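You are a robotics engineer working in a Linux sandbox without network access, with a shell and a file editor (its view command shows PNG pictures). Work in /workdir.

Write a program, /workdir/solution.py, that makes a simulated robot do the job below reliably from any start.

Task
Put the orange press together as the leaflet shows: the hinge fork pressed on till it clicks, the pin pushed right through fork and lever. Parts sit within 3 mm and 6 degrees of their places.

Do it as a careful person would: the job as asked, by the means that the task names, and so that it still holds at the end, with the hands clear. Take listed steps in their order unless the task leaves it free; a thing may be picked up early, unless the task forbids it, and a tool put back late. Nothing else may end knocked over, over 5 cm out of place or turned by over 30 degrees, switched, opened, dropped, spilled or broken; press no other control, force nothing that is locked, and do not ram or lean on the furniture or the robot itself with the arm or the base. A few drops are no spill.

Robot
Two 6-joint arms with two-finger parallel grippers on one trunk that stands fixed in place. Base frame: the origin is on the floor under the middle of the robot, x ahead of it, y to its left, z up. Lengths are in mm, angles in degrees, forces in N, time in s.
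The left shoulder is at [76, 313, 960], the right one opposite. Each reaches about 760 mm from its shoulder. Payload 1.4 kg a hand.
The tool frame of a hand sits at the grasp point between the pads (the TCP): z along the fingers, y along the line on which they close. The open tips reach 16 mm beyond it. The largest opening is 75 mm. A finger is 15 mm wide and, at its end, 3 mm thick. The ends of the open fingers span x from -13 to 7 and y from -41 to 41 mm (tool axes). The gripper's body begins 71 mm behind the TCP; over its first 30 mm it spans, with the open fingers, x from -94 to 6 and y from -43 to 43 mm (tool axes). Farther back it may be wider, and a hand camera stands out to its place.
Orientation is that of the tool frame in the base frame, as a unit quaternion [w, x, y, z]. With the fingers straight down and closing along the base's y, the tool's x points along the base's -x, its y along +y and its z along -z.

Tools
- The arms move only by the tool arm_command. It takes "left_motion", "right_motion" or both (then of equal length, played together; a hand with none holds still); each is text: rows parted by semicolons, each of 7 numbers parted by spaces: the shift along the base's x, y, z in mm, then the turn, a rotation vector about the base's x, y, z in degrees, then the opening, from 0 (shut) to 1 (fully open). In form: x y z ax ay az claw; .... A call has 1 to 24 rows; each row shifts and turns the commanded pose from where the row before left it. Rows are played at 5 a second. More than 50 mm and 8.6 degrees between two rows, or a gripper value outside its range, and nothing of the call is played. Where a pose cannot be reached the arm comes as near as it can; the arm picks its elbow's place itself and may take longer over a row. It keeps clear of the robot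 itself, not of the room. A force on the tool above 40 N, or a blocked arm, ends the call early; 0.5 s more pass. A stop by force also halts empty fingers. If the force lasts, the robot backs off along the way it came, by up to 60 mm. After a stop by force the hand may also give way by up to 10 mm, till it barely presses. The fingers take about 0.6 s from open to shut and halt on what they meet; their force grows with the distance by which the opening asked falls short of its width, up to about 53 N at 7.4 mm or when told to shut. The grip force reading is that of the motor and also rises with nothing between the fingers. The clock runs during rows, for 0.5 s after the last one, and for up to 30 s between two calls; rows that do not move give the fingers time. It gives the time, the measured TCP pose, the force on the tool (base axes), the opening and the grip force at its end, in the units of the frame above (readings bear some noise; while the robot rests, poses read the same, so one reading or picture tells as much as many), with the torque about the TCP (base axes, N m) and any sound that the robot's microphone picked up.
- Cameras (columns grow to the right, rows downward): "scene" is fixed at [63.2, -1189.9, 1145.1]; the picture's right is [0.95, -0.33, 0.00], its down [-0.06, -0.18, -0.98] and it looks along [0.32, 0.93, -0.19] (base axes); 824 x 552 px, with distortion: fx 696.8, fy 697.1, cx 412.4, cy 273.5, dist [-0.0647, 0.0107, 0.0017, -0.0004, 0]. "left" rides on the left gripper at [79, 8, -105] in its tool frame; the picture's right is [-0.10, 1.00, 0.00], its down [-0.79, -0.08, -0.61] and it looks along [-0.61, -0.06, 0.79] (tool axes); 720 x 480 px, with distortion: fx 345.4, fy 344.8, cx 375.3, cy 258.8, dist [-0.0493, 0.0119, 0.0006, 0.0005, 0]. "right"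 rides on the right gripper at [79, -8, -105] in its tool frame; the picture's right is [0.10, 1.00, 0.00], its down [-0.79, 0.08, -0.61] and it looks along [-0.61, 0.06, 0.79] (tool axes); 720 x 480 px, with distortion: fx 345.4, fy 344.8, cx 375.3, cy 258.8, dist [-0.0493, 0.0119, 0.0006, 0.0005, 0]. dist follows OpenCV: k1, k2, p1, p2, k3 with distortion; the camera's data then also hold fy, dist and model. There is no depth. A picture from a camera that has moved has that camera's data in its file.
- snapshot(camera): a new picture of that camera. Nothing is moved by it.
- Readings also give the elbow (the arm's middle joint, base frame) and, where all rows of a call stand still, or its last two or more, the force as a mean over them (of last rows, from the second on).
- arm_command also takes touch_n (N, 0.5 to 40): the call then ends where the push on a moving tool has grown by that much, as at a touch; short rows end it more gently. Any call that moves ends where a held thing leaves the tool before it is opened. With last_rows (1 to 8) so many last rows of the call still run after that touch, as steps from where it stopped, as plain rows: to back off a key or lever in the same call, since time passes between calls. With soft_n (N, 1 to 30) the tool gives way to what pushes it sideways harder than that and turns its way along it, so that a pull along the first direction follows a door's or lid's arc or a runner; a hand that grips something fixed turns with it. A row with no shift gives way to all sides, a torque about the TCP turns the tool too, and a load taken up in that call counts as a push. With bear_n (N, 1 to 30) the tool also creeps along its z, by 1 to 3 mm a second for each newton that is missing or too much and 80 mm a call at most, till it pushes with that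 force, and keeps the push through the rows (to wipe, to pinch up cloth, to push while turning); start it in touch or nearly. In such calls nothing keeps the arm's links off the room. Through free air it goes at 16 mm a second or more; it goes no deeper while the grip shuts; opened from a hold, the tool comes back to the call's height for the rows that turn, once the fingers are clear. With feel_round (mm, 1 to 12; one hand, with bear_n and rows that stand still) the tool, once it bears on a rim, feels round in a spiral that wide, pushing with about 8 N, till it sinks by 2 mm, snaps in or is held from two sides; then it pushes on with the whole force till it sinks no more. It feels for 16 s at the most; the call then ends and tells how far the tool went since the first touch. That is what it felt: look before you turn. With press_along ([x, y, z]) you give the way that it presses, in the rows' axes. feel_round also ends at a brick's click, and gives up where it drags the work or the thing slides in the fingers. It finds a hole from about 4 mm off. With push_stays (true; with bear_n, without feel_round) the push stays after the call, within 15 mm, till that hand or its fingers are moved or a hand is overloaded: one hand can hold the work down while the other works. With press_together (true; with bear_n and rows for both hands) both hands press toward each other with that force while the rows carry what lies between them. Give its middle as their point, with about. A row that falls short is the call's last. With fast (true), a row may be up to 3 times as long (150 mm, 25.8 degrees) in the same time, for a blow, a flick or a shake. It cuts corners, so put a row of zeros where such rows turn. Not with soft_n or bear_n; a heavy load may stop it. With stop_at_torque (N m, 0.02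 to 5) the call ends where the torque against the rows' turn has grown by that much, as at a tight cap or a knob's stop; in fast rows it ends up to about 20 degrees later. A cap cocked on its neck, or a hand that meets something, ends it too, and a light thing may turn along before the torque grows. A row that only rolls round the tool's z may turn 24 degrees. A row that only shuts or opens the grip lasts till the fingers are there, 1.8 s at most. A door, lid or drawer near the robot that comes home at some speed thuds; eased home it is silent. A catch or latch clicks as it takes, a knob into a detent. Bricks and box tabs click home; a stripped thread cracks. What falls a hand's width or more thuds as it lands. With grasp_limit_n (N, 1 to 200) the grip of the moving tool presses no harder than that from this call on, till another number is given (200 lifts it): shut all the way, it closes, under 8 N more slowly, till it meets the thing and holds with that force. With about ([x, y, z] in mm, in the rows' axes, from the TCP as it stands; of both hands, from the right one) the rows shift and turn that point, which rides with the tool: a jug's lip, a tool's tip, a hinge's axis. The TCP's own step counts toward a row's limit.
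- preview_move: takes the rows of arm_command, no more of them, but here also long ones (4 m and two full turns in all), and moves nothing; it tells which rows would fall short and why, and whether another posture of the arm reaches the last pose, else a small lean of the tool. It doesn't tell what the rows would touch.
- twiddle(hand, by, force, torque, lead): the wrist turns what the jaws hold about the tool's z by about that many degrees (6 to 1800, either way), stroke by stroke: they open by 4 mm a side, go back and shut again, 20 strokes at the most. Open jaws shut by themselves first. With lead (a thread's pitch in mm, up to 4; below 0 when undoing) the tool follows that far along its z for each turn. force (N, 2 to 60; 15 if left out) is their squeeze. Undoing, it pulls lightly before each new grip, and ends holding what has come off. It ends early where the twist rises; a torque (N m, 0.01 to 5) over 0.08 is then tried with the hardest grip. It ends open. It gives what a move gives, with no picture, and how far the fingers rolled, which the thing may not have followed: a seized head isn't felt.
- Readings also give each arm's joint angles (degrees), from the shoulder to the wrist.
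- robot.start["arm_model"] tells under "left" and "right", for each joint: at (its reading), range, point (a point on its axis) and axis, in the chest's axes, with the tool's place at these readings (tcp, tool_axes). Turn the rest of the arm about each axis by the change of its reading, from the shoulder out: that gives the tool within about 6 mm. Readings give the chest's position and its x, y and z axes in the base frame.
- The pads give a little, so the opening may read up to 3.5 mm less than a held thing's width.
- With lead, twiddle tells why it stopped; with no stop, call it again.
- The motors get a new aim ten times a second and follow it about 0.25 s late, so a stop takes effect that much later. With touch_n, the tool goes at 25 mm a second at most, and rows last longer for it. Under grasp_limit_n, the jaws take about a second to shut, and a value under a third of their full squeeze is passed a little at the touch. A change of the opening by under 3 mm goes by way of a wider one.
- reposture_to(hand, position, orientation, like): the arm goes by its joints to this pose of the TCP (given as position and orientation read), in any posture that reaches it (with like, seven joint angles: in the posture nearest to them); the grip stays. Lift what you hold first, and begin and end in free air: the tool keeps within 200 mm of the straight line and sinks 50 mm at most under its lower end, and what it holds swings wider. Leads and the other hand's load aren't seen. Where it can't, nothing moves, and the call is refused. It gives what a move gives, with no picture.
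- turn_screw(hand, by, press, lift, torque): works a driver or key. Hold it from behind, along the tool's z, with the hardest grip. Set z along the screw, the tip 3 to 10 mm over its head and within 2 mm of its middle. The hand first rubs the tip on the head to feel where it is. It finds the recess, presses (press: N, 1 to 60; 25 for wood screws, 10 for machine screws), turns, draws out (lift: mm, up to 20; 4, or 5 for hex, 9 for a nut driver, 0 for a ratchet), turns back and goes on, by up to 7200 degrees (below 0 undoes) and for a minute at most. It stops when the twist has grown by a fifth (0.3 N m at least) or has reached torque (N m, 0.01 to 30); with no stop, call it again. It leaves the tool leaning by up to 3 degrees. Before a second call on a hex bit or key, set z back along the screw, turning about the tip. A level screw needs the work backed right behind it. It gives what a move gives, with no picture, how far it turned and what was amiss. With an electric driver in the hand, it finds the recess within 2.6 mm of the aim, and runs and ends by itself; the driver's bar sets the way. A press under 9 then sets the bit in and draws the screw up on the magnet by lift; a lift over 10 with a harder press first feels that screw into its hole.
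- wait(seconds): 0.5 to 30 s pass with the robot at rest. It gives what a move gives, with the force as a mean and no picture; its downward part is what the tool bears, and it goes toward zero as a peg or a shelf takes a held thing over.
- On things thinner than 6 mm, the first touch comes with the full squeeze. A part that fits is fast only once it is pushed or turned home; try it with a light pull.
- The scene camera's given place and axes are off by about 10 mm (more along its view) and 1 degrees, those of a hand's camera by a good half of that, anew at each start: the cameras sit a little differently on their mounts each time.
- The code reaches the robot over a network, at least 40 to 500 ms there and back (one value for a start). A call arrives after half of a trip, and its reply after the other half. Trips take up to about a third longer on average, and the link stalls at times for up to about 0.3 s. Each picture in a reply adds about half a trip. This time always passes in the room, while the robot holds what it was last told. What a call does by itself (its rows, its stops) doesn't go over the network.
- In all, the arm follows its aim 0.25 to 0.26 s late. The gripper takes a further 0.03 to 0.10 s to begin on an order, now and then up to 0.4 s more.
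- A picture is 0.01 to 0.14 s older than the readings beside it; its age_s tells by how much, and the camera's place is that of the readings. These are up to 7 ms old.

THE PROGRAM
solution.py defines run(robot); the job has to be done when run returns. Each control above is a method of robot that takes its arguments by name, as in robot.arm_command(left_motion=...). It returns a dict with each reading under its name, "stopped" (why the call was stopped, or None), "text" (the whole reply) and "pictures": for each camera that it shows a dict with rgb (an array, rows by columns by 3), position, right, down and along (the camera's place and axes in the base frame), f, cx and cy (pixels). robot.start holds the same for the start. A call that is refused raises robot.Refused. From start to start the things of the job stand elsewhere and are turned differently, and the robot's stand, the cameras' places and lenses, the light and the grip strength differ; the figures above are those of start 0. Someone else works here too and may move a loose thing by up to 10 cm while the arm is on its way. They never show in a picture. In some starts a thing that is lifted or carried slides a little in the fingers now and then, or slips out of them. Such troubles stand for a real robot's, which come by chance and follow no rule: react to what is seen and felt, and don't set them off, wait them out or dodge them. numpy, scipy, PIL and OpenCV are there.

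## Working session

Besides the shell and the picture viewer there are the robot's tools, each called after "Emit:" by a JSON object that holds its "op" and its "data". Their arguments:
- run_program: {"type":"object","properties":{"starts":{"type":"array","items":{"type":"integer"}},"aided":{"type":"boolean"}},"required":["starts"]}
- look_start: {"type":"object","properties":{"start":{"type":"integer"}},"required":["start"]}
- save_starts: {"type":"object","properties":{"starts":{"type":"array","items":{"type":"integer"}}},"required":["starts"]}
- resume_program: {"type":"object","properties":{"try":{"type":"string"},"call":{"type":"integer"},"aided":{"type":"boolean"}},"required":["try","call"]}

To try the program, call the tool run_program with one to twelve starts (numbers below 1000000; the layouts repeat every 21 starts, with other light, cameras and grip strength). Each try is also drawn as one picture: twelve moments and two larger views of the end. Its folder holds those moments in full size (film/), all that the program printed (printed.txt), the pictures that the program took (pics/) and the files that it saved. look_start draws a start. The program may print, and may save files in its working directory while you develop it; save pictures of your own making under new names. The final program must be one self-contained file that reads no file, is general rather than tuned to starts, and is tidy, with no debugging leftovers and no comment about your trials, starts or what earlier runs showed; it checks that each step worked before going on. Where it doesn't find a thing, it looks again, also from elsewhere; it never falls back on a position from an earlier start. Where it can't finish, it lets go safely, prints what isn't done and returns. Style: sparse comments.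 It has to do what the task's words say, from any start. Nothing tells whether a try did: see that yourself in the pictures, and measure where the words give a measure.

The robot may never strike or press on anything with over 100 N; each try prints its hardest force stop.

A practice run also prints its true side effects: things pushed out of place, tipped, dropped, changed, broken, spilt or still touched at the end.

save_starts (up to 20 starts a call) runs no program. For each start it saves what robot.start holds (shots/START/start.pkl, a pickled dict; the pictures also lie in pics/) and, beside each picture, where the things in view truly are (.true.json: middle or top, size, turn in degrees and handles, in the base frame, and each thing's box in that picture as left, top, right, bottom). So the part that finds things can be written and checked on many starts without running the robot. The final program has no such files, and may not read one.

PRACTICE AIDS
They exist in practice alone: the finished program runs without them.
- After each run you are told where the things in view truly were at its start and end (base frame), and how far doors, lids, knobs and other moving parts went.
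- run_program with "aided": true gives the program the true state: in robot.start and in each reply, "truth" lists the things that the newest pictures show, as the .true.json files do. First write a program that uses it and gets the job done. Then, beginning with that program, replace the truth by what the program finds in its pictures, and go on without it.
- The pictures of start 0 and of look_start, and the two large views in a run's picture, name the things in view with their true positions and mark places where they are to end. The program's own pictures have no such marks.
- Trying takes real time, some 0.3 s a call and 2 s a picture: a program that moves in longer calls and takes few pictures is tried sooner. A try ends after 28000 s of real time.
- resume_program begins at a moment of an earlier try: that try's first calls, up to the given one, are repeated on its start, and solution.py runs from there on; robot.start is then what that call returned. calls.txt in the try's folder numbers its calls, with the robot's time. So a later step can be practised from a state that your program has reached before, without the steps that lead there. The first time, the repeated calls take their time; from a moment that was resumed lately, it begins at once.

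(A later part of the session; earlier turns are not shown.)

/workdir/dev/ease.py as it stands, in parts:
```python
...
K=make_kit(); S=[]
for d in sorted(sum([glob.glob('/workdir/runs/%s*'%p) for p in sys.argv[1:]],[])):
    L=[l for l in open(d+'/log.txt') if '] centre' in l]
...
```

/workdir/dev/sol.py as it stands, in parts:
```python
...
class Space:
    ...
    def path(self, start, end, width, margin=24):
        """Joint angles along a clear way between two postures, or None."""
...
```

Emit:
{"op": "run_program", "data": {"starts": [160,162,163,164,165,166,167,168,169,170,171,172]}}

```text
start 160: the program ran to its end; ended at 690 s after 453 calls; force stops 0; side effects: none; picture: runs/048_start160/film.png
truly, at the start (base frame, mm): column sleeve middle [445.0, 104.0, 777.0], turned -100.0 degrees; ring bracket middle [705.0, -159.0, 757.0], turned -1.0 degrees; juice funnel middle [591.0, 332.0, 771.0], turned 76.0 degrees; cone strainer middle [448.0, 359.0, 765.0], turned -9.0 degrees; press lever middle [507.0, 208.0, 774.0], turned -177.0 degrees; hinge pin middle [434.0, -110.0, 749.0], turned -39.0 degrees; hinge fork middle [491.0, -205.0, 768.0], turned 88.0 degrees; clay griddle middle [440.0, -430.0, 755.0], turned -70.0 degrees; brazier base middle [491.0, -635.0, 799.0], turned -90.0 degrees; banana leaf tamale middle [240.0, 816.0, 760.0], turned 2.0 degrees; corn husk tamale middle [310.0, 816.0, 760.0], turned 1.0 degrees; pot frame middle [625.0, -410.0, 750.0], turned -90.0 degrees; banana leaf tamale middle [378.0, 816.0, 760.0], turned 2.0 degrees; corn husk tamale middle [449.0, 816.0, 760.0], turned -1.0 degrees
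truly, at the end (base frame, mm): column sleeve middle [565.0, -11.0, 793.0], turned -90.0 degrees; ring bracket middle [565.0, 46.0, 846.0], turned -90.0 degrees; juice funnel middle [564.0, 70.0, 835.0], turned 138.0 degrees; cone strainer middle [565.0, 70.0, 866.0], turned 20.0 degrees; press lever middle [564.0, 81.0, 895.0], turned -89.0 degrees; hinge pin middle [557.0, -10.0, 907.0], turned -89.0 degrees; hinge fork middle [565.0, -13.0, 894.0], turned -90.0 degrees; clay griddle middle [440.0, -430.0, 755.0], turned -70.0 degrees; brazier base middle [491.0, -635.0, 799.0], turned -90.0 degrees; pot frame middle [625.0, -410.0, 750.0], turned -90.0 degrees

start 162: the program ran to its end; ended at 796 s after 441 calls; force stops 0; side effects: none; picture: runs/048_start162/film.png
truly, at the start (base frame, mm): column sleeve middle [417.0, -333.0, 777.0], turned 85.0 degrees; ring bracket middle [513.0, -212.0, 757.0], turned 169.0 degrees; juice funnel middle [725.0, 224.0, 771.0], turned 135.0 degrees; cone strainer middle [419.0, 323.0, 765.0], turned -122.0 degrees; press lever middle [392.0, 170.0, 774.0], turned -177.0 degrees; hinge pin middle [380.0, -19.0, 749.0], turned -166.0 degrees; hinge fork middle [342.0, -199.0, 768.0], turned 125.0 degrees; orange press base middle [515.0, 2.0, 812.0], turned -90.0 degrees; clay griddle middle [390.0, -480.0, 755.0], turned -70.0 degrees; orange press leaflet middle [717.0, -77.0, 873.0], turned -92.0 degrees
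truly, at the end (base frame, mm): column sleeve middle [515.0, -60.0, 793.0], turned 90.0 degrees; ring bracket middle [515.0, -4.0, 846.0], turned -90.0 degrees; juice funnel middle [514.0, 20.0, 835.0], turned 142.0 degrees; cone strainer middle [514.0, 20.0, 866.0], turned -171.0 degrees; press lever middle [515.0, 32.0, 894.0], turned -89.0 degrees; hinge pin middle [507.0, -60.0, 907.0], turned -90.0 degrees; hinge fork middle [515.0, -63.0, 894.0], turned -90.0 degrees; clay griddle middle [390.0, -480.0, 755.0], turned -70.0 degrees; brazier base middle [441.0, -685.0, 799.0], turned -90.0 degrees; pot frame middle [575.0, -460.0, 750.0], turned -90.0 degrees; corn husk tamale middle [400.0, 766.0, 760.0], turned -1.0 degrees

start 163: the program ran to its end; ended at 832 s after 490 calls; force stops 0; side effects: none; picture: runs/048_start163/film.png
truly, at the start (base frame, mm): column sleeve middle [367.0, -386.0, 777.0], turned -133.0 degrees; ring bracket middle [465.0, -328.0, 757.0], turned -84.0 degrees; juice funnel middle [532.0, 242.0, 771.0], turned -156.0 degrees; cone strainer middle [358.0, 255.0, 765.0], turned -107.0 degrees; press lever middle [403.0, 118.0, 774.0], turned -179.0 degrees; hinge pin middle [395.0, -85.0, 749.0], turned 47.0 degrees; hinge fork middle [359.0, -237.0, 768.0], turned 55.0 degrees; orange press base middle [515.0, -98.0, 812.0], turned -90.0 degrees; clay griddle middle [390.0, -580.0, 755.0], turned -70.0 degrees; orange press leaflet middle [721.0, -60.0, 873.0], turned -94.0 degrees
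truly, at the end (base frame, mm): column sleeve middle [515.0, -161.0, 793.0], turned -180.0 degrees; ring bracket middle [515.0, -104.0, 846.0], turned -90.0 degrees; juice funnel middle [515.0, -79.0, 835.0], turned -131.0 degrees; cone strainer middle [516.0, -80.0, 866.0], turned 167.0 degrees; press lever middle [516.0, -69.0, 894.0], turned -91.0 degrees; hinge pin middle [506.0, -161.0, 907.0], turned -88.0 degrees; hinge fork middle [515.0, -163.0, 894.0], turned -90.0 degrees; clay griddle middle [390.0, -580.0, 755.0], turned -70.0 degrees; pot frame middle [575.0, -560.0, 750.0], turned -90.0 degrees; brazier base middle [441.0, -785.0, 799.0], turned -90.0 degrees

start 164: the program ran to its end; ended at 779 s after 421 calls; force stops 0; side effects: none; picture: runs/048_start164/film.png
truly, at the start (base frame, mm): column sleeve middle [308.0, 155.0, 777.0], turned 171.0 degrees; ring bracket middle [474.0, -183.0, 757.0], turned -109.0 degrees; juice funnel middle [514.0, 343.0, 771.0], turned 8.0 degrees; cone strainer middle [281.0, 349.0, 765.0], turned 107.0 degrees; press lever middle [477.0, 215.0, 774.0], turned 177.0 degrees; hinge pin middle [303.0, 18.0, 749.0], turned 24.0 degrees; hinge fork middle [323.0, -265.0, 768.0], turned 32.0 degrees; orange press base middle [465.0, 52.0, 812.0], turned -90.0 degrees; orange press leaflet middle [710.0, 55.0, 873.0], turned -90.0 degrees
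truly, at the end (base frame, mm): column sleeve middle [465.0, -11.0, 793.0], turned 1.0 degrees; ring bracket middle [465.0, 46.0, 846.0], turned -90.0 degrees; juice funnel middle [464.0, 70.0, 835.0], turned 130.0 degrees; cone strainer middle [465.0, 71.0, 866.0], turned 100.0 degrees; press lever middle [465.0, 81.0, 895.0], turned -90.0 degrees; hinge pin middle [457.0, -10.0, 907.0], turned -90.0 degrees; hinge fork middle [465.0, -13.0, 894.0], turned -91.0 degrees; clay griddle middle [340.0, -430.0, 755.0], turned -70.0 degrees; brazier base middle [391.0, -635.0, 799.0], turned -90.0 degrees; pot frame middle [525.0, -410.0, 750.0], turned -90.0 degrees

start 165: the program ran to its end; ended at 811 s after 450 calls; force stops 0; side effects: none; picture: runs/048_start165/film.png
truly, at the start (base frame, mm): column sleeve middle [459.0, -175.0, 777.0], turned -95.0 degrees; ring bracket middle [628.0, -349.0, 757.0], turned -170.0 degrees; juice funnel middle [643.0, 287.0, 771.0], turned 57.0 degrees; cone strainer middle [443.0, 258.0, 765.0], turned -46.0 degrees; press lever middle [469.0, 119.0, 774.0], turned 175.0 degrees; hinge pin middle [473.0, -79.0, 749.0], turned 172.0 degrees; hinge fork middle [440.0, -264.0, 768.0], turned 111.0 degrees; clay griddle middle [440.0, -530.0, 755.0], turned -70.0 degrees; banana leaf tamale middle [240.0, 716.0, 760.0], turned 2.0 degrees; corn husk tamale middle [310.0, 716.0, 760.0], turned 1.0 degrees; banana leaf tamale middle [378.0, 716.0, 760.0], turned 2.0 degrees; corn husk tamale middle [450.0, 716.0, 760.0], turned -1.0 degrees; brazier base middle [491.0, -735.0, 799.0], turned -90.0 degrees; tamale tray middle [345.0, 780.0, 746.0], turned 0.0 degrees; pot frame middle [625.0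, -510.0, 750.0], turned -90.0 degrees
truly, at the end (base frame, mm): column sleeve middle [565.0, -111.0, 793.0], turned -90.0 degrees; ring bracket middle [565.0, -54.0, 846.0], turned -90.0 degrees; juice funnel middle [564.0, -30.0, 835.0], turned 94.0 degrees; cone strainer middle [565.0, -29.0, 866.0], turned 1.0 degrees; press lever middle [564.0, -18.0, 895.0], turned -89.0 degrees; hinge pin middle [556.0, -110.0, 907.0], turned -89.0 degrees; hinge fork middle [565.0, -113.0, 894.0], turned -90.0 degrees; clay griddle middle [440.0, -530.0, 755.0], turned -70.0 degrees; corn husk tamale middle [310.0, 716.0, 760.0], turned 1.0 degrees; banana leaf tamale middle [378.0, 716.0, 760.0], turned 2.0 degrees; pot frame middle [625.0, -510.0, 750.0], turned -90.0 degrees; brazier base middle [491.0, -735.0, 799.0], turned -90.0 degrees; tamale tray middle [345.0, 780.0, 746.0], turned 0.0 degrees

start 166: the program ran to its end; ended at 896 s after 525 calls; force stops 0; side effects: none; picture: runs/048_start166/film.png
truly, at the start (base frame, mm): column sleeve middle [454.0, -193.0, 777.0], turned 122.0 degrees; ring bracket middle [562.0, -356.0, 757.0], turned 174.0 degrees; juice funnel middle [740.0, 111.0, 771.0], turned -123.0 degrees; cone strainer middle [459.0, 236.0, 765.0], turned 13.0 degrees; press lever middle [522.0, 75.0, 774.0], turned 164.0 degrees; hinge pin middle [371.0, -162.0, 749.0], turned 93.0 degrees; hinge fork middle [463.0, -261.0, 768.0], turned 69.0 degrees; corn husk tamale middle [310.0, 616.0, 760.0], turned 1.0 degrees; banana leaf tamale middle [240.0, 616.0, 760.0], turned 2.0 degrees; banana leaf tamale middle [378.0, 616.0, 760.0], turned 2.0 degrees; orange press base middle [565.0, -148.0, 812.0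], turned -90.0 degrees; corn husk tamale middle [450.0, 616.0, 760.0], turned -1.0 degrees; tamale tray middle [345.0, 680.0, 746.0], turned 0.0 degrees; banana leaf tamale middle [313.0, 746.0, 760.0], turned -2.0 degrees; corn husk tamale middle [381.0, 746.0, 760.0], turned -1.0 degrees; banana leaf tamale middle [451.0, 746.0, 760.0], turned -2.0 degrees
truly, at the end (base frame, mm): column sleeve middle [565.0, -211.0, 793.0], turned 90.0 degrees; ring bracket middle [565.0, -154.0, 846.0], turned -90.0 degrees; juice funnel middle [564.0, -130.0, 835.0], turned -128.0 degrees; cone strainer middle [564.0, -128.0, 866.0], turned 26.0 degrees; press lever middle [565.0, -118.0, 894.0], turned -90.0 degrees; hinge pin middle [556.0, -210.0, 907.0], turned -90.0 degrees; hinge fork middle [565.0, -213.0, 894.0], turned -90.0 degrees; corn husk tamale middle [310.0, 616.0, 760.0], turned 1.0 degrees; banana leaf tamale middle [240.0, 616.0, 760.0], turned 2.0 degrees; banana leaf tamale middle [378.0, 616.0, 760.0], turned 2.0 degrees; corn husk tamale middle [450.0, 616.0, 760.0], turned -1.0 degrees; clay griddle middle [440.0, -630.0, 755.0], turned -70.0 degrees; tamale tray middle [345.0, 680.0, 746.0], turned 0.0 degrees; banana leaf tamale middle [313.0, 746.0, 760.0], turned -2.0 degrees; corn husk tamale middle [381.0, 746.0, 760.0], turned -1.0 degrees; banana leaf tamale middle [451.0, 746.0, 760.0], turned -2.0 degrees

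start 167: the program ran to its end; ended at 828 s after 510 calls; force stops 0; side effects: none; picture: runs/048_start167/film.png
truly, at the start (base frame, mm): column sleeve middle [512.0, -117.0, 777.0], turned 115.0 degrees; ring bracket middle [540.0, -245.0, 757.0], turned 25.0 degrees; juice funnel middle [738.0, 292.0, 771.0], turned -122.0 degrees; cone strainer middle [457.0, 373.0, 765.0], turned -141.0 degrees; press lever middle [530.0, 203.0, 774.0], turned 32.0 degrees; hinge pin middle [462.0, -7.0, 749.0], turned 116.0 degrees; hinge fork middle [412.0, -303.0, 768.0], turned -36.0 degrees; banana leaf tamale middle [290.0, 766.0, 760.0], turned 2.0 degrees; corn husk tamale middle [360.0, 766.0, 760.0], turned 1.0 degrees; orange press base middle [615.0, 2.0, 812.0], turned -90.0 degrees; banana leaf tamale middle [428.0, 766.0, 760.0], turned 2.0 degrees; corn husk tamale middle [500.0, 766.0, 760.0], turned -1.0 degrees; tamale tray middle [395.0, 830.0, 746.0], turned 0.0 degrees
truly, at the end (base frame, mm): column sleeve middle [615.0, -60.0, 793.0], turned 90.0 degrees; ring bracket middle [615.0, -4.0, 846.0], turned -90.0 degrees; juice funnel middle [614.0, 20.0, 835.0], turned -109.0 degrees; cone strainer middle [615.0, 20.0, 866.0], turned -115.0 degrees; press lever middle [615.0, 31.0, 895.0], turned -90.0 degrees; hinge pin middle [607.0, -60.0, 907.0], turned -93.0 degrees; hinge fork middle [615.0, -63.0, 894.0], turned -91.0 degrees; clay griddle middle [490.0, -480.0, 755.0], turned -70.0 degrees; corn husk tamale middle [360.0, 766.0, 760.0], turned 1.0 degrees; brazier base middle [541.0, -685.0, 799.0], turned -90.0 degrees; banana leaf tamale middle [428.0, 766.0, 760.0], turned 2.0 degrees; pot frame middle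 [675.0, -460.0, 750.0], turned -90.0 degrees

start 168: the program ran to its end; ended at 895 s after 553 calls; force stops 0; side effects: none; picture: runs/048_start168/film.png
truly, at the start (base frame, mm): column sleeve middle [463.0, -29.0, 777.0], turned 88.0 degrees; ring bracket middle [611.0, -234.0, 757.0], turned -114.0 degrees; juice funnel middle [645.0, 300.0, 771.0], turned -90.0 degrees; cone strainer middle [516.0, 305.0, 765.0], turned -76.0 degrees; press lever middle [536.0, 178.0, 774.0], turned -174.0 degrees; hinge pin middle [476.0, 25.0, 749.0], turned -105.0 degrees; hinge fork middle [470.0, -136.0, 768.0], turned 4.0 degrees; clay griddle middle [490.0, -480.0, 755.0], turned -70.0 degrees; banana leaf tamale middle [290.0, 766.0, 760.0], turned 2.0 degrees; corn husk tamale middle [360.0, 766.0, 760.0], turned 1.0 degrees; banana leaf tamale middle [428.0, 766.0, 760.0], turned 2.0 degrees; brazier base middle [541.0, -685.0, 799.0], turned -90.0 degrees
truly, at the end (base frame, mm): column sleeve middle [615.0, -61.0, 793.0], turned 90.0 degrees; ring bracket middle [615.0, -4.0, 846.0], turned -90.0 degrees; juice funnel middle [615.0, 20.0, 835.0], turned -90.0 degrees; cone strainer middle [617.0, 20.0, 866.0], turned -148.0 degrees; press lever middle [615.0, 32.0, 894.0], turned -89.0 degrees; hinge pin middle [607.0, -61.0, 907.0], turned -89.0 degrees; hinge fork middle [615.0, -63.0, 894.0], turned -90.0 degrees; clay griddle middle [490.0, -480.0, 755.0], turned -70.0 degrees; banana leaf tamale middle [290.0, 766.0, 760.0], turned 2.0 degrees; corn husk tamale middle [360.0, 766.0, 760.0], turned 1.0 degrees; brazier base middle [541.0, -685.0, 799.0], turned -90.0 degrees; pot frame middle [675.0, -460.0, 750.0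], turned -90.0 degrees

start 169: the program ran to its end; ended at 704 s after 439 calls; force stops 0; side effects: none; picture: runs/048_start169/film.png
truly, at the start (base frame, mm): column sleeve middle [254.0, -203.0, 777.0], turned 14.0 degrees; ring bracket middle [468.0, -287.0, 757.0], turned -135.0 degrees; juice funnel middle [622.0, 306.0, 771.0], turned 6.0 degrees; cone strainer middle [316.0, 342.0, 765.0], turned -29.0 degrees; press lever middle [388.0, 176.0, 774.0], turned 162.0 degrees; hinge pin middle [279.0, -75.0, 749.0], turned 5.0 degrees; hinge fork middle [265.0, -349.0, 768.0], turned 167.0 degrees; orange press base middle [465.0, -48.0, 812.0], turned -90.0 degrees; clay griddle middle [340.0, -530.0, 755.0], turned -70.0 degrees; pot frame middle [525.0, -510.0, 750.0], turned -90.0 degrees; orange press leaflet middle [699.0, 26.0, 873.0], turned -89.0 degrees
truly, at the end (base frame, mm): column sleeve middle [465.0, -110.0, 793.0], turned -90.0 degrees; ring bracket middle [465.0, -54.0, 846.0], turned -90.0 degrees; juice funnel middle [464.0, -31.0, 835.0], turned 18.0 degrees; cone strainer middle [464.0, -32.0, 866.0], turned -167.0 degrees; press lever middle [464.0, -19.0, 895.0], turned -89.0 degrees; hinge pin middle [457.0, -110.0, 907.0], turned -90.0 degrees; hinge fork middle [465.0, -113.0, 894.0], turned -91.0 degrees; clay griddle middle [340.0, -530.0, 755.0], turned -70.0 degrees; pot frame middle [525.0, -510.0, 750.0], turned -90.0 degrees; banana leaf tamale middle [278.0, 716.0, 760.0], turned 2.0 degrees; corn husk tamale middle [350.0, 716.0, 760.0], turned -1.0 degrees; brazier base middle [391.0, -735.0, 799.0], turned -90.0 degrees; corn husk tamale middle [210.0, 716.0, 760.0], turned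 1.0 degrees; tamale tray middle [245.0, 780.0, 746.0], turned 0.0 degrees

start 170: the program ran to its end; ended at 723 s after 463 calls; force stops 0; side effects: none; picture: runs/048_start170/film.png
truly, at the start (base frame, mm): column sleeve middle [468.0, -69.0, 777.0], turned 153.0 degrees; ring bracket middle [584.0, -239.0, 757.0], turned 166.0 degrees; juice funnel middle [690.0, 259.0, 771.0], turned 174.0 degrees; cone strainer middle [477.0, 318.0, 765.0], turned -19.0 degrees; press lever middle [447.0, 126.0, 774.0], turned 179.0 degrees; hinge pin middle [433.0, -142.0, 749.0], turned 18.0 degrees; hinge fork middle [420.0, -221.0, 768.0], turned 73.0 degrees; clay griddle middle [440.0, -530.0, 755.0], turned -70.0 degrees; banana leaf tamale middle [240.0, 716.0, 760.0], turned 2.0 degrees; corn husk tamale middle [310.0, 716.0, 760.0], turned 1.0 degrees; banana leaf tamale middle [378.0, 716.0, 760.0], turned 2.0 degrees; corn husk tamale middle [450.0, 716.0, 760.0], turned -1.0 degrees; tamale tray middle [345.0, 780.0, 746.0], turned 0.0 degrees; brazier base middle [491.0, -735.0, 799.0], turned -90.0 degrees; pot frame middle [625.0, -510.0, 750.0], turned -90.0 degrees; banana leaf tamale middle [313.0, 846.0, 760.0], turned -2.0 degrees
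truly, at the end (base frame, mm): column sleeve middle [565.0, -111.0, 793.0], turned 179.0 degrees; ring bracket middle [565.0, -54.0, 846.0], turned -90.0 degrees; juice funnel middle [564.0, -30.0, 835.0], turned 160.0 degrees; cone strainer middle [565.0, -30.0, 866.0], turned -11.0 degrees; press lever middle [565.0, -19.0, 895.0], turned -90.0 degrees; hinge pin middle [557.0, -110.0, 907.0], turned -89.0 degrees; hinge fork middle [565.0, -113.0, 894.0], turned -90.0 degrees; clay griddle middle [440.0, -530.0, 755.0], turned -70.0 degrees; corn husk tamale middle [310.0, 716.0, 760.0], turned 1.0 degrees; banana leaf tamale middle [240.0, 716.0, 760.0], turned 2.0 degrees; banana leaf tamale middle [378.0, 716.0, 760.0], turned 2.0 degrees; corn husk tamale middle [450.0, 716.0, 760.0], turned -1.0 degrees; pot frame middle [625.0, -510.0, 750.0], turned -90.0 degrees; brazier base middle [491.0, -735.0, 799.0], turned -90.0 degrees; tamale tray middle [345.0, 780.0, 746.0], turned 0.0 degrees

start 171: the program ran to its end; ended at 780 s after 399 calls; force stops 0; side effects: none; picture: runs/048_start171/film.png
truly, at the start (base frame, mm): column sleeve middle [259.0, -310.0, 777.0], turned -25.0 degrees; ring bracket middle [516.0, -273.0, 757.0], turned 62.0 degrees; juice funnel middle [511.0, 321.0, 771.0], turned 84.0 degrees; cone strainer middle [303.0, 331.0, 765.0], turned 103.0 degrees; press lever middle [362.0, 117.0, 774.0], turned -177.0 degrees; hinge pin middle [299.0, -136.0, 749.0], turned -93.0 degrees; hinge fork middle [336.0, -272.0, 768.0], turned -142.0 degrees; orange press base middle [465.0, -48.0, 812.0], turned -90.0 degrees; banana leaf tamale middle [278.0, 716.0, 760.0], turned 2.0 degrees; corn husk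 tamale middle [350.0, 716.0, 760.0], turned -1.0 degrees; tamale tray middle [245.0, 780.0, 746.0], turned 0.0 degrees
truly, at the end (base frame, mm): column sleeve middle [465.0, -110.0, 793.0], turned 180.0 degrees; ring bracket middle [465.0, -54.0, 846.0], turned -90.0 degrees; juice funnel middle [465.0, -30.0, 835.0], turned 129.0 degrees; cone strainer middle [466.0, -30.0, 866.0], turned 95.0 degrees; press lever middle [464.0, -19.0, 895.0], turned -89.0 degrees; hinge pin middle [457.0, -110.0, 907.0], turned -90.0 degrees; hinge fork middle [465.0, -113.0, 894.0], turned -90.0 degrees; clay griddle middle [340.0, -530.0, 755.0], turned -70.0 degrees; pot frame middle [525.0, -510.0, 750.0], turned -90.0 degrees; banana leaf tamale middle [278.0, 716.0, 760.0], turned 2.0 degrees; corn husk tamale middle [350.0, 716.0, 760.0], turned -1.0 degrees; brazier base middle [391.0, -735.0, 799.0], turned -90.0 degrees; tamale tray middle [245.0, 780.0, 746.0], turned 0.0 degrees

start 172: the program ran to its end; ended at 770 s after 475 calls; force stops 0; side effects: none; picture: runs/048_start172/film.png
truly, at the start (base frame, mm): column sleeve middle [344.0, -228.0, 777.0], turned -133.0 degrees; ring bracket middle [717.0, -207.0, 757.0], turned -47.0 degrees; juice funnel middle [573.0, 373.0, 771.0], turned 165.0 degrees; cone strainer middle [438.0, 373.0, 765.0], turned -95.0 degrees; press lever middle [470.0, 235.0, 774.0], turned 178.0 degrees; hinge pin middle [443.0, -114.0, 749.0], turned 174.0 degrees; hinge fork middle [446.0, -249.0, 768.0], turned 67.0 degrees; clay griddle middle [440.0, -430.0, 755.0], turned -70.0 degrees; brazier base middle [491.0, -635.0, 799.0], turned -90.0 degrees; banana leaf tamale middle [240.0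, 816.0, 760.0], turned 2.0 degrees; corn husk tamale middle [310.0, 816.0, 760.0], turned 1.0 degrees; banana leaf tamale middle [378.0, 816.0, 760.0], turned 2.0 degrees; pot frame middle [625.0, -410.0, 750.0], turned -90.0 degrees; corn husk tamale middle [450.0, 816.0, 760.0], turned -1.0 degrees
truly, at the end (base frame, mm): column sleeve middle [565.0, -11.0, 793.0], turned -90.0 degrees; ring bracket middle [565.0, 46.0, 846.0], turned -90.0 degrees; juice funnel middle [564.0, 70.0, 835.0], turned -128.0 degrees; cone strainer middle [564.0, 70.0, 866.0], turned -104.0 degrees; press lever middle [564.0, 81.0, 894.0], turned -89.0 degrees; hinge pin middle [556.0, -10.0, 907.0], turned -90.0 degrees; hinge fork middle [565.0, -13.0, 894.0], turned -90.0 degrees; clay griddle middle [440.0, -430.0, 755.0], turned -70.0 degrees; brazier base middle [491.0, -635.0, 799.0], turned -90.0 degrees; pot frame middle [625.0, -410.0, 750.0], turned -90.0 degrees; corn husk tamale middle [310.0, 816.0, 760.0], turned 1.0 degrees
```

```bash
cd /workdir/runs; ls 048_start160; for d in 048_*; do echo $d printed=$(wc -c < $d/printed.txt) repostures=$(grep -c reposture $d/calls.txt) same=$(cmp -s $d/solution.py ../solution.py && echo yes); done; grep -v "arm_command$\|snapshot$" 048_*/calls.txt | cut -c1-150 | head -40; cat ../dev/tseq.py
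```

```text
calls.txt
film
film.png
pics
printed.txt
solution.py
048_start160 printed=0 repostures=0 same=yes
048_start162 printed=0 repostures=1 same=yes
048_start163 printed=0 repostures=5 same=yes
048_start164 printed=0 repostures=1 same=yes
048_start165 printed=0 repostures=0 same=yes
048_start166 printed=0 repostures=0 same=yes
048_start167 printed=0 repostures=2 same=yes
048_start168 printed=0 repostures=1 same=yes
048_start169 printed=0 repostures=0 same=yes
048_start170 printed=0 repostures=0 same=yes
048_start171 printed=0 repostures=0 same=yes
048_start172 printed=0 repostures=0 same=yes
048_start162/calls.txt:163 312.1 s reposture_to
048_start163/calls.txt:126 239.5 s reposture_to
048_start163/calls.txt:128 241.6 s reposture_to
048_start163/calls.txt:354 599.8 s reposture_to
048_start163/calls.txt:399 663.5 s reposture_to
048_start163/calls.txt:417 705.6 s reposture_to
048_start164/calls.txt:62 151.8 s reposture_to
048_start167/calls.txt:344 556.7 s reposture_to
048_start167/calls.txt:456 733.2 s reposture_to
048_start168/calls.txt:132 244.0 s reposture_to
"""python tseq.py RUN t0 t1 step [cols] : hand pictures between two robot times"""
import sys, glob, os, cv2, numpy as np
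run, t0, t1, step = sys.argv[1], float(sys.argv[2]), float(sys.argv[3]), int(sys.argv[4])
cols = int(sys.argv[5]) if len(sys.argv) > 5 else 5
d = '/workdir/runs/' + run
times = [float(l.split()[1]) for l in open(d + '/calls.txt') if 'snapshot' in l]
files = sorted((f for f in glob.glob(d + '/pics/*.png') if not os.path.basename(f).startswith('000')), key=lambda f: int(os.path.basename(f).split('_')[0]))
sel = [(k, t, f) for k, (t, f) in enumerate(zip(times, files)) if t0 <= t <= t1][::step]
w = 1500 // cols; ims = []
for k, t, f in sel:
    im = cv2.resize(cv2.imread(f)[::-1, ::-1], (w, w * 2 // 3), interpolation=cv2.INTER_AREA)
    cv2.putText(im, '%d %ds %s' % (k, t, f[-9:-4].strip('_')[0]), (3, 14), 0, .5, (0, 255, 0), 1); ims.append(im)
while len(ims) % cols: ims.append(ims[0] * 0)
cv2.imwrite('/tmp/a.png', np.vstack([np.hstack(ims[i:i + cols]) for i in range(0, len(ims), cols)])); print(len(sel), len(times), len(files))
```

View /workdir/runs/048_start168/film.png

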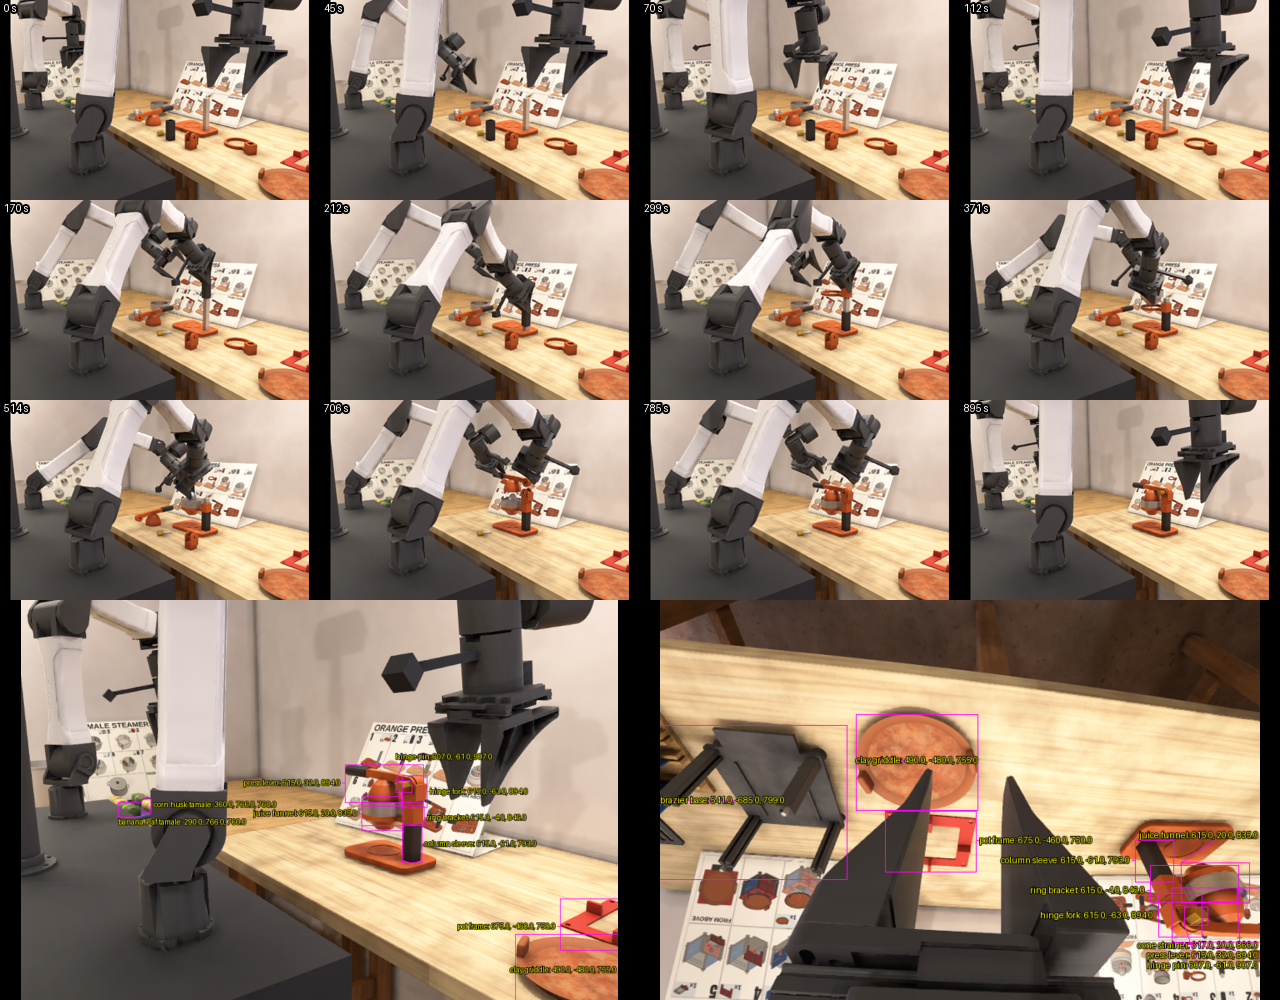

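```bash
cd /workdir/dev; cat > events.py <<'E'
"""python events.py PREFIX: pictures round each reposture"""
import sys, glob, os, cv2, numpy as np
rows=[]
for d in sorted(glob.glob('/workdir/runs/%s*'%sys.argv[1])):
    L=open(d+'/calls.txt').read().splitlines()
    times=[float(l.split()[1]) for l in L if 'snapshot' in l]
    files=sorted((f for f in glob.glob(d+'/pics/*.png') if not os.path.basename(f).startswith('000')),key=lambda f:int(os.path.basename(f).split('_')[0]))
    last=-99
    for t in [float(l.split()[1]) for l in L if 'reposture' in l]:
        if t-last<5: continue
        last=t; k=int(np.searchsorted(times,t)); ims=[]
        for j in range(k-2,k+4):
            im=cv2.resize(cv2.imread(files[j])[::-1,::-1],(270,180),interpolation=cv2.INTER_AREA)
            cv2.putText(im,'%s %+ds %s'%(d[-3:],times[j]-t,files[j][-9:-4].strip('_')[0]),(3,14),0,.5,(0,255,0),1); ims.append(im)
        rows.append(np.hstack(ims)); print(d[-12:],t)
cv2.imwrite('/tmp/a.png',np.vstack(rows))
E
python events.py 048
```

```text
048_start162 312.1
048_start163 239.5
048_start163 599.8
048_start163 663.5
048_start163 705.6
048_start164 151.8
048_start167 556.7
048_start167 733.2
048_start168 244.0
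```

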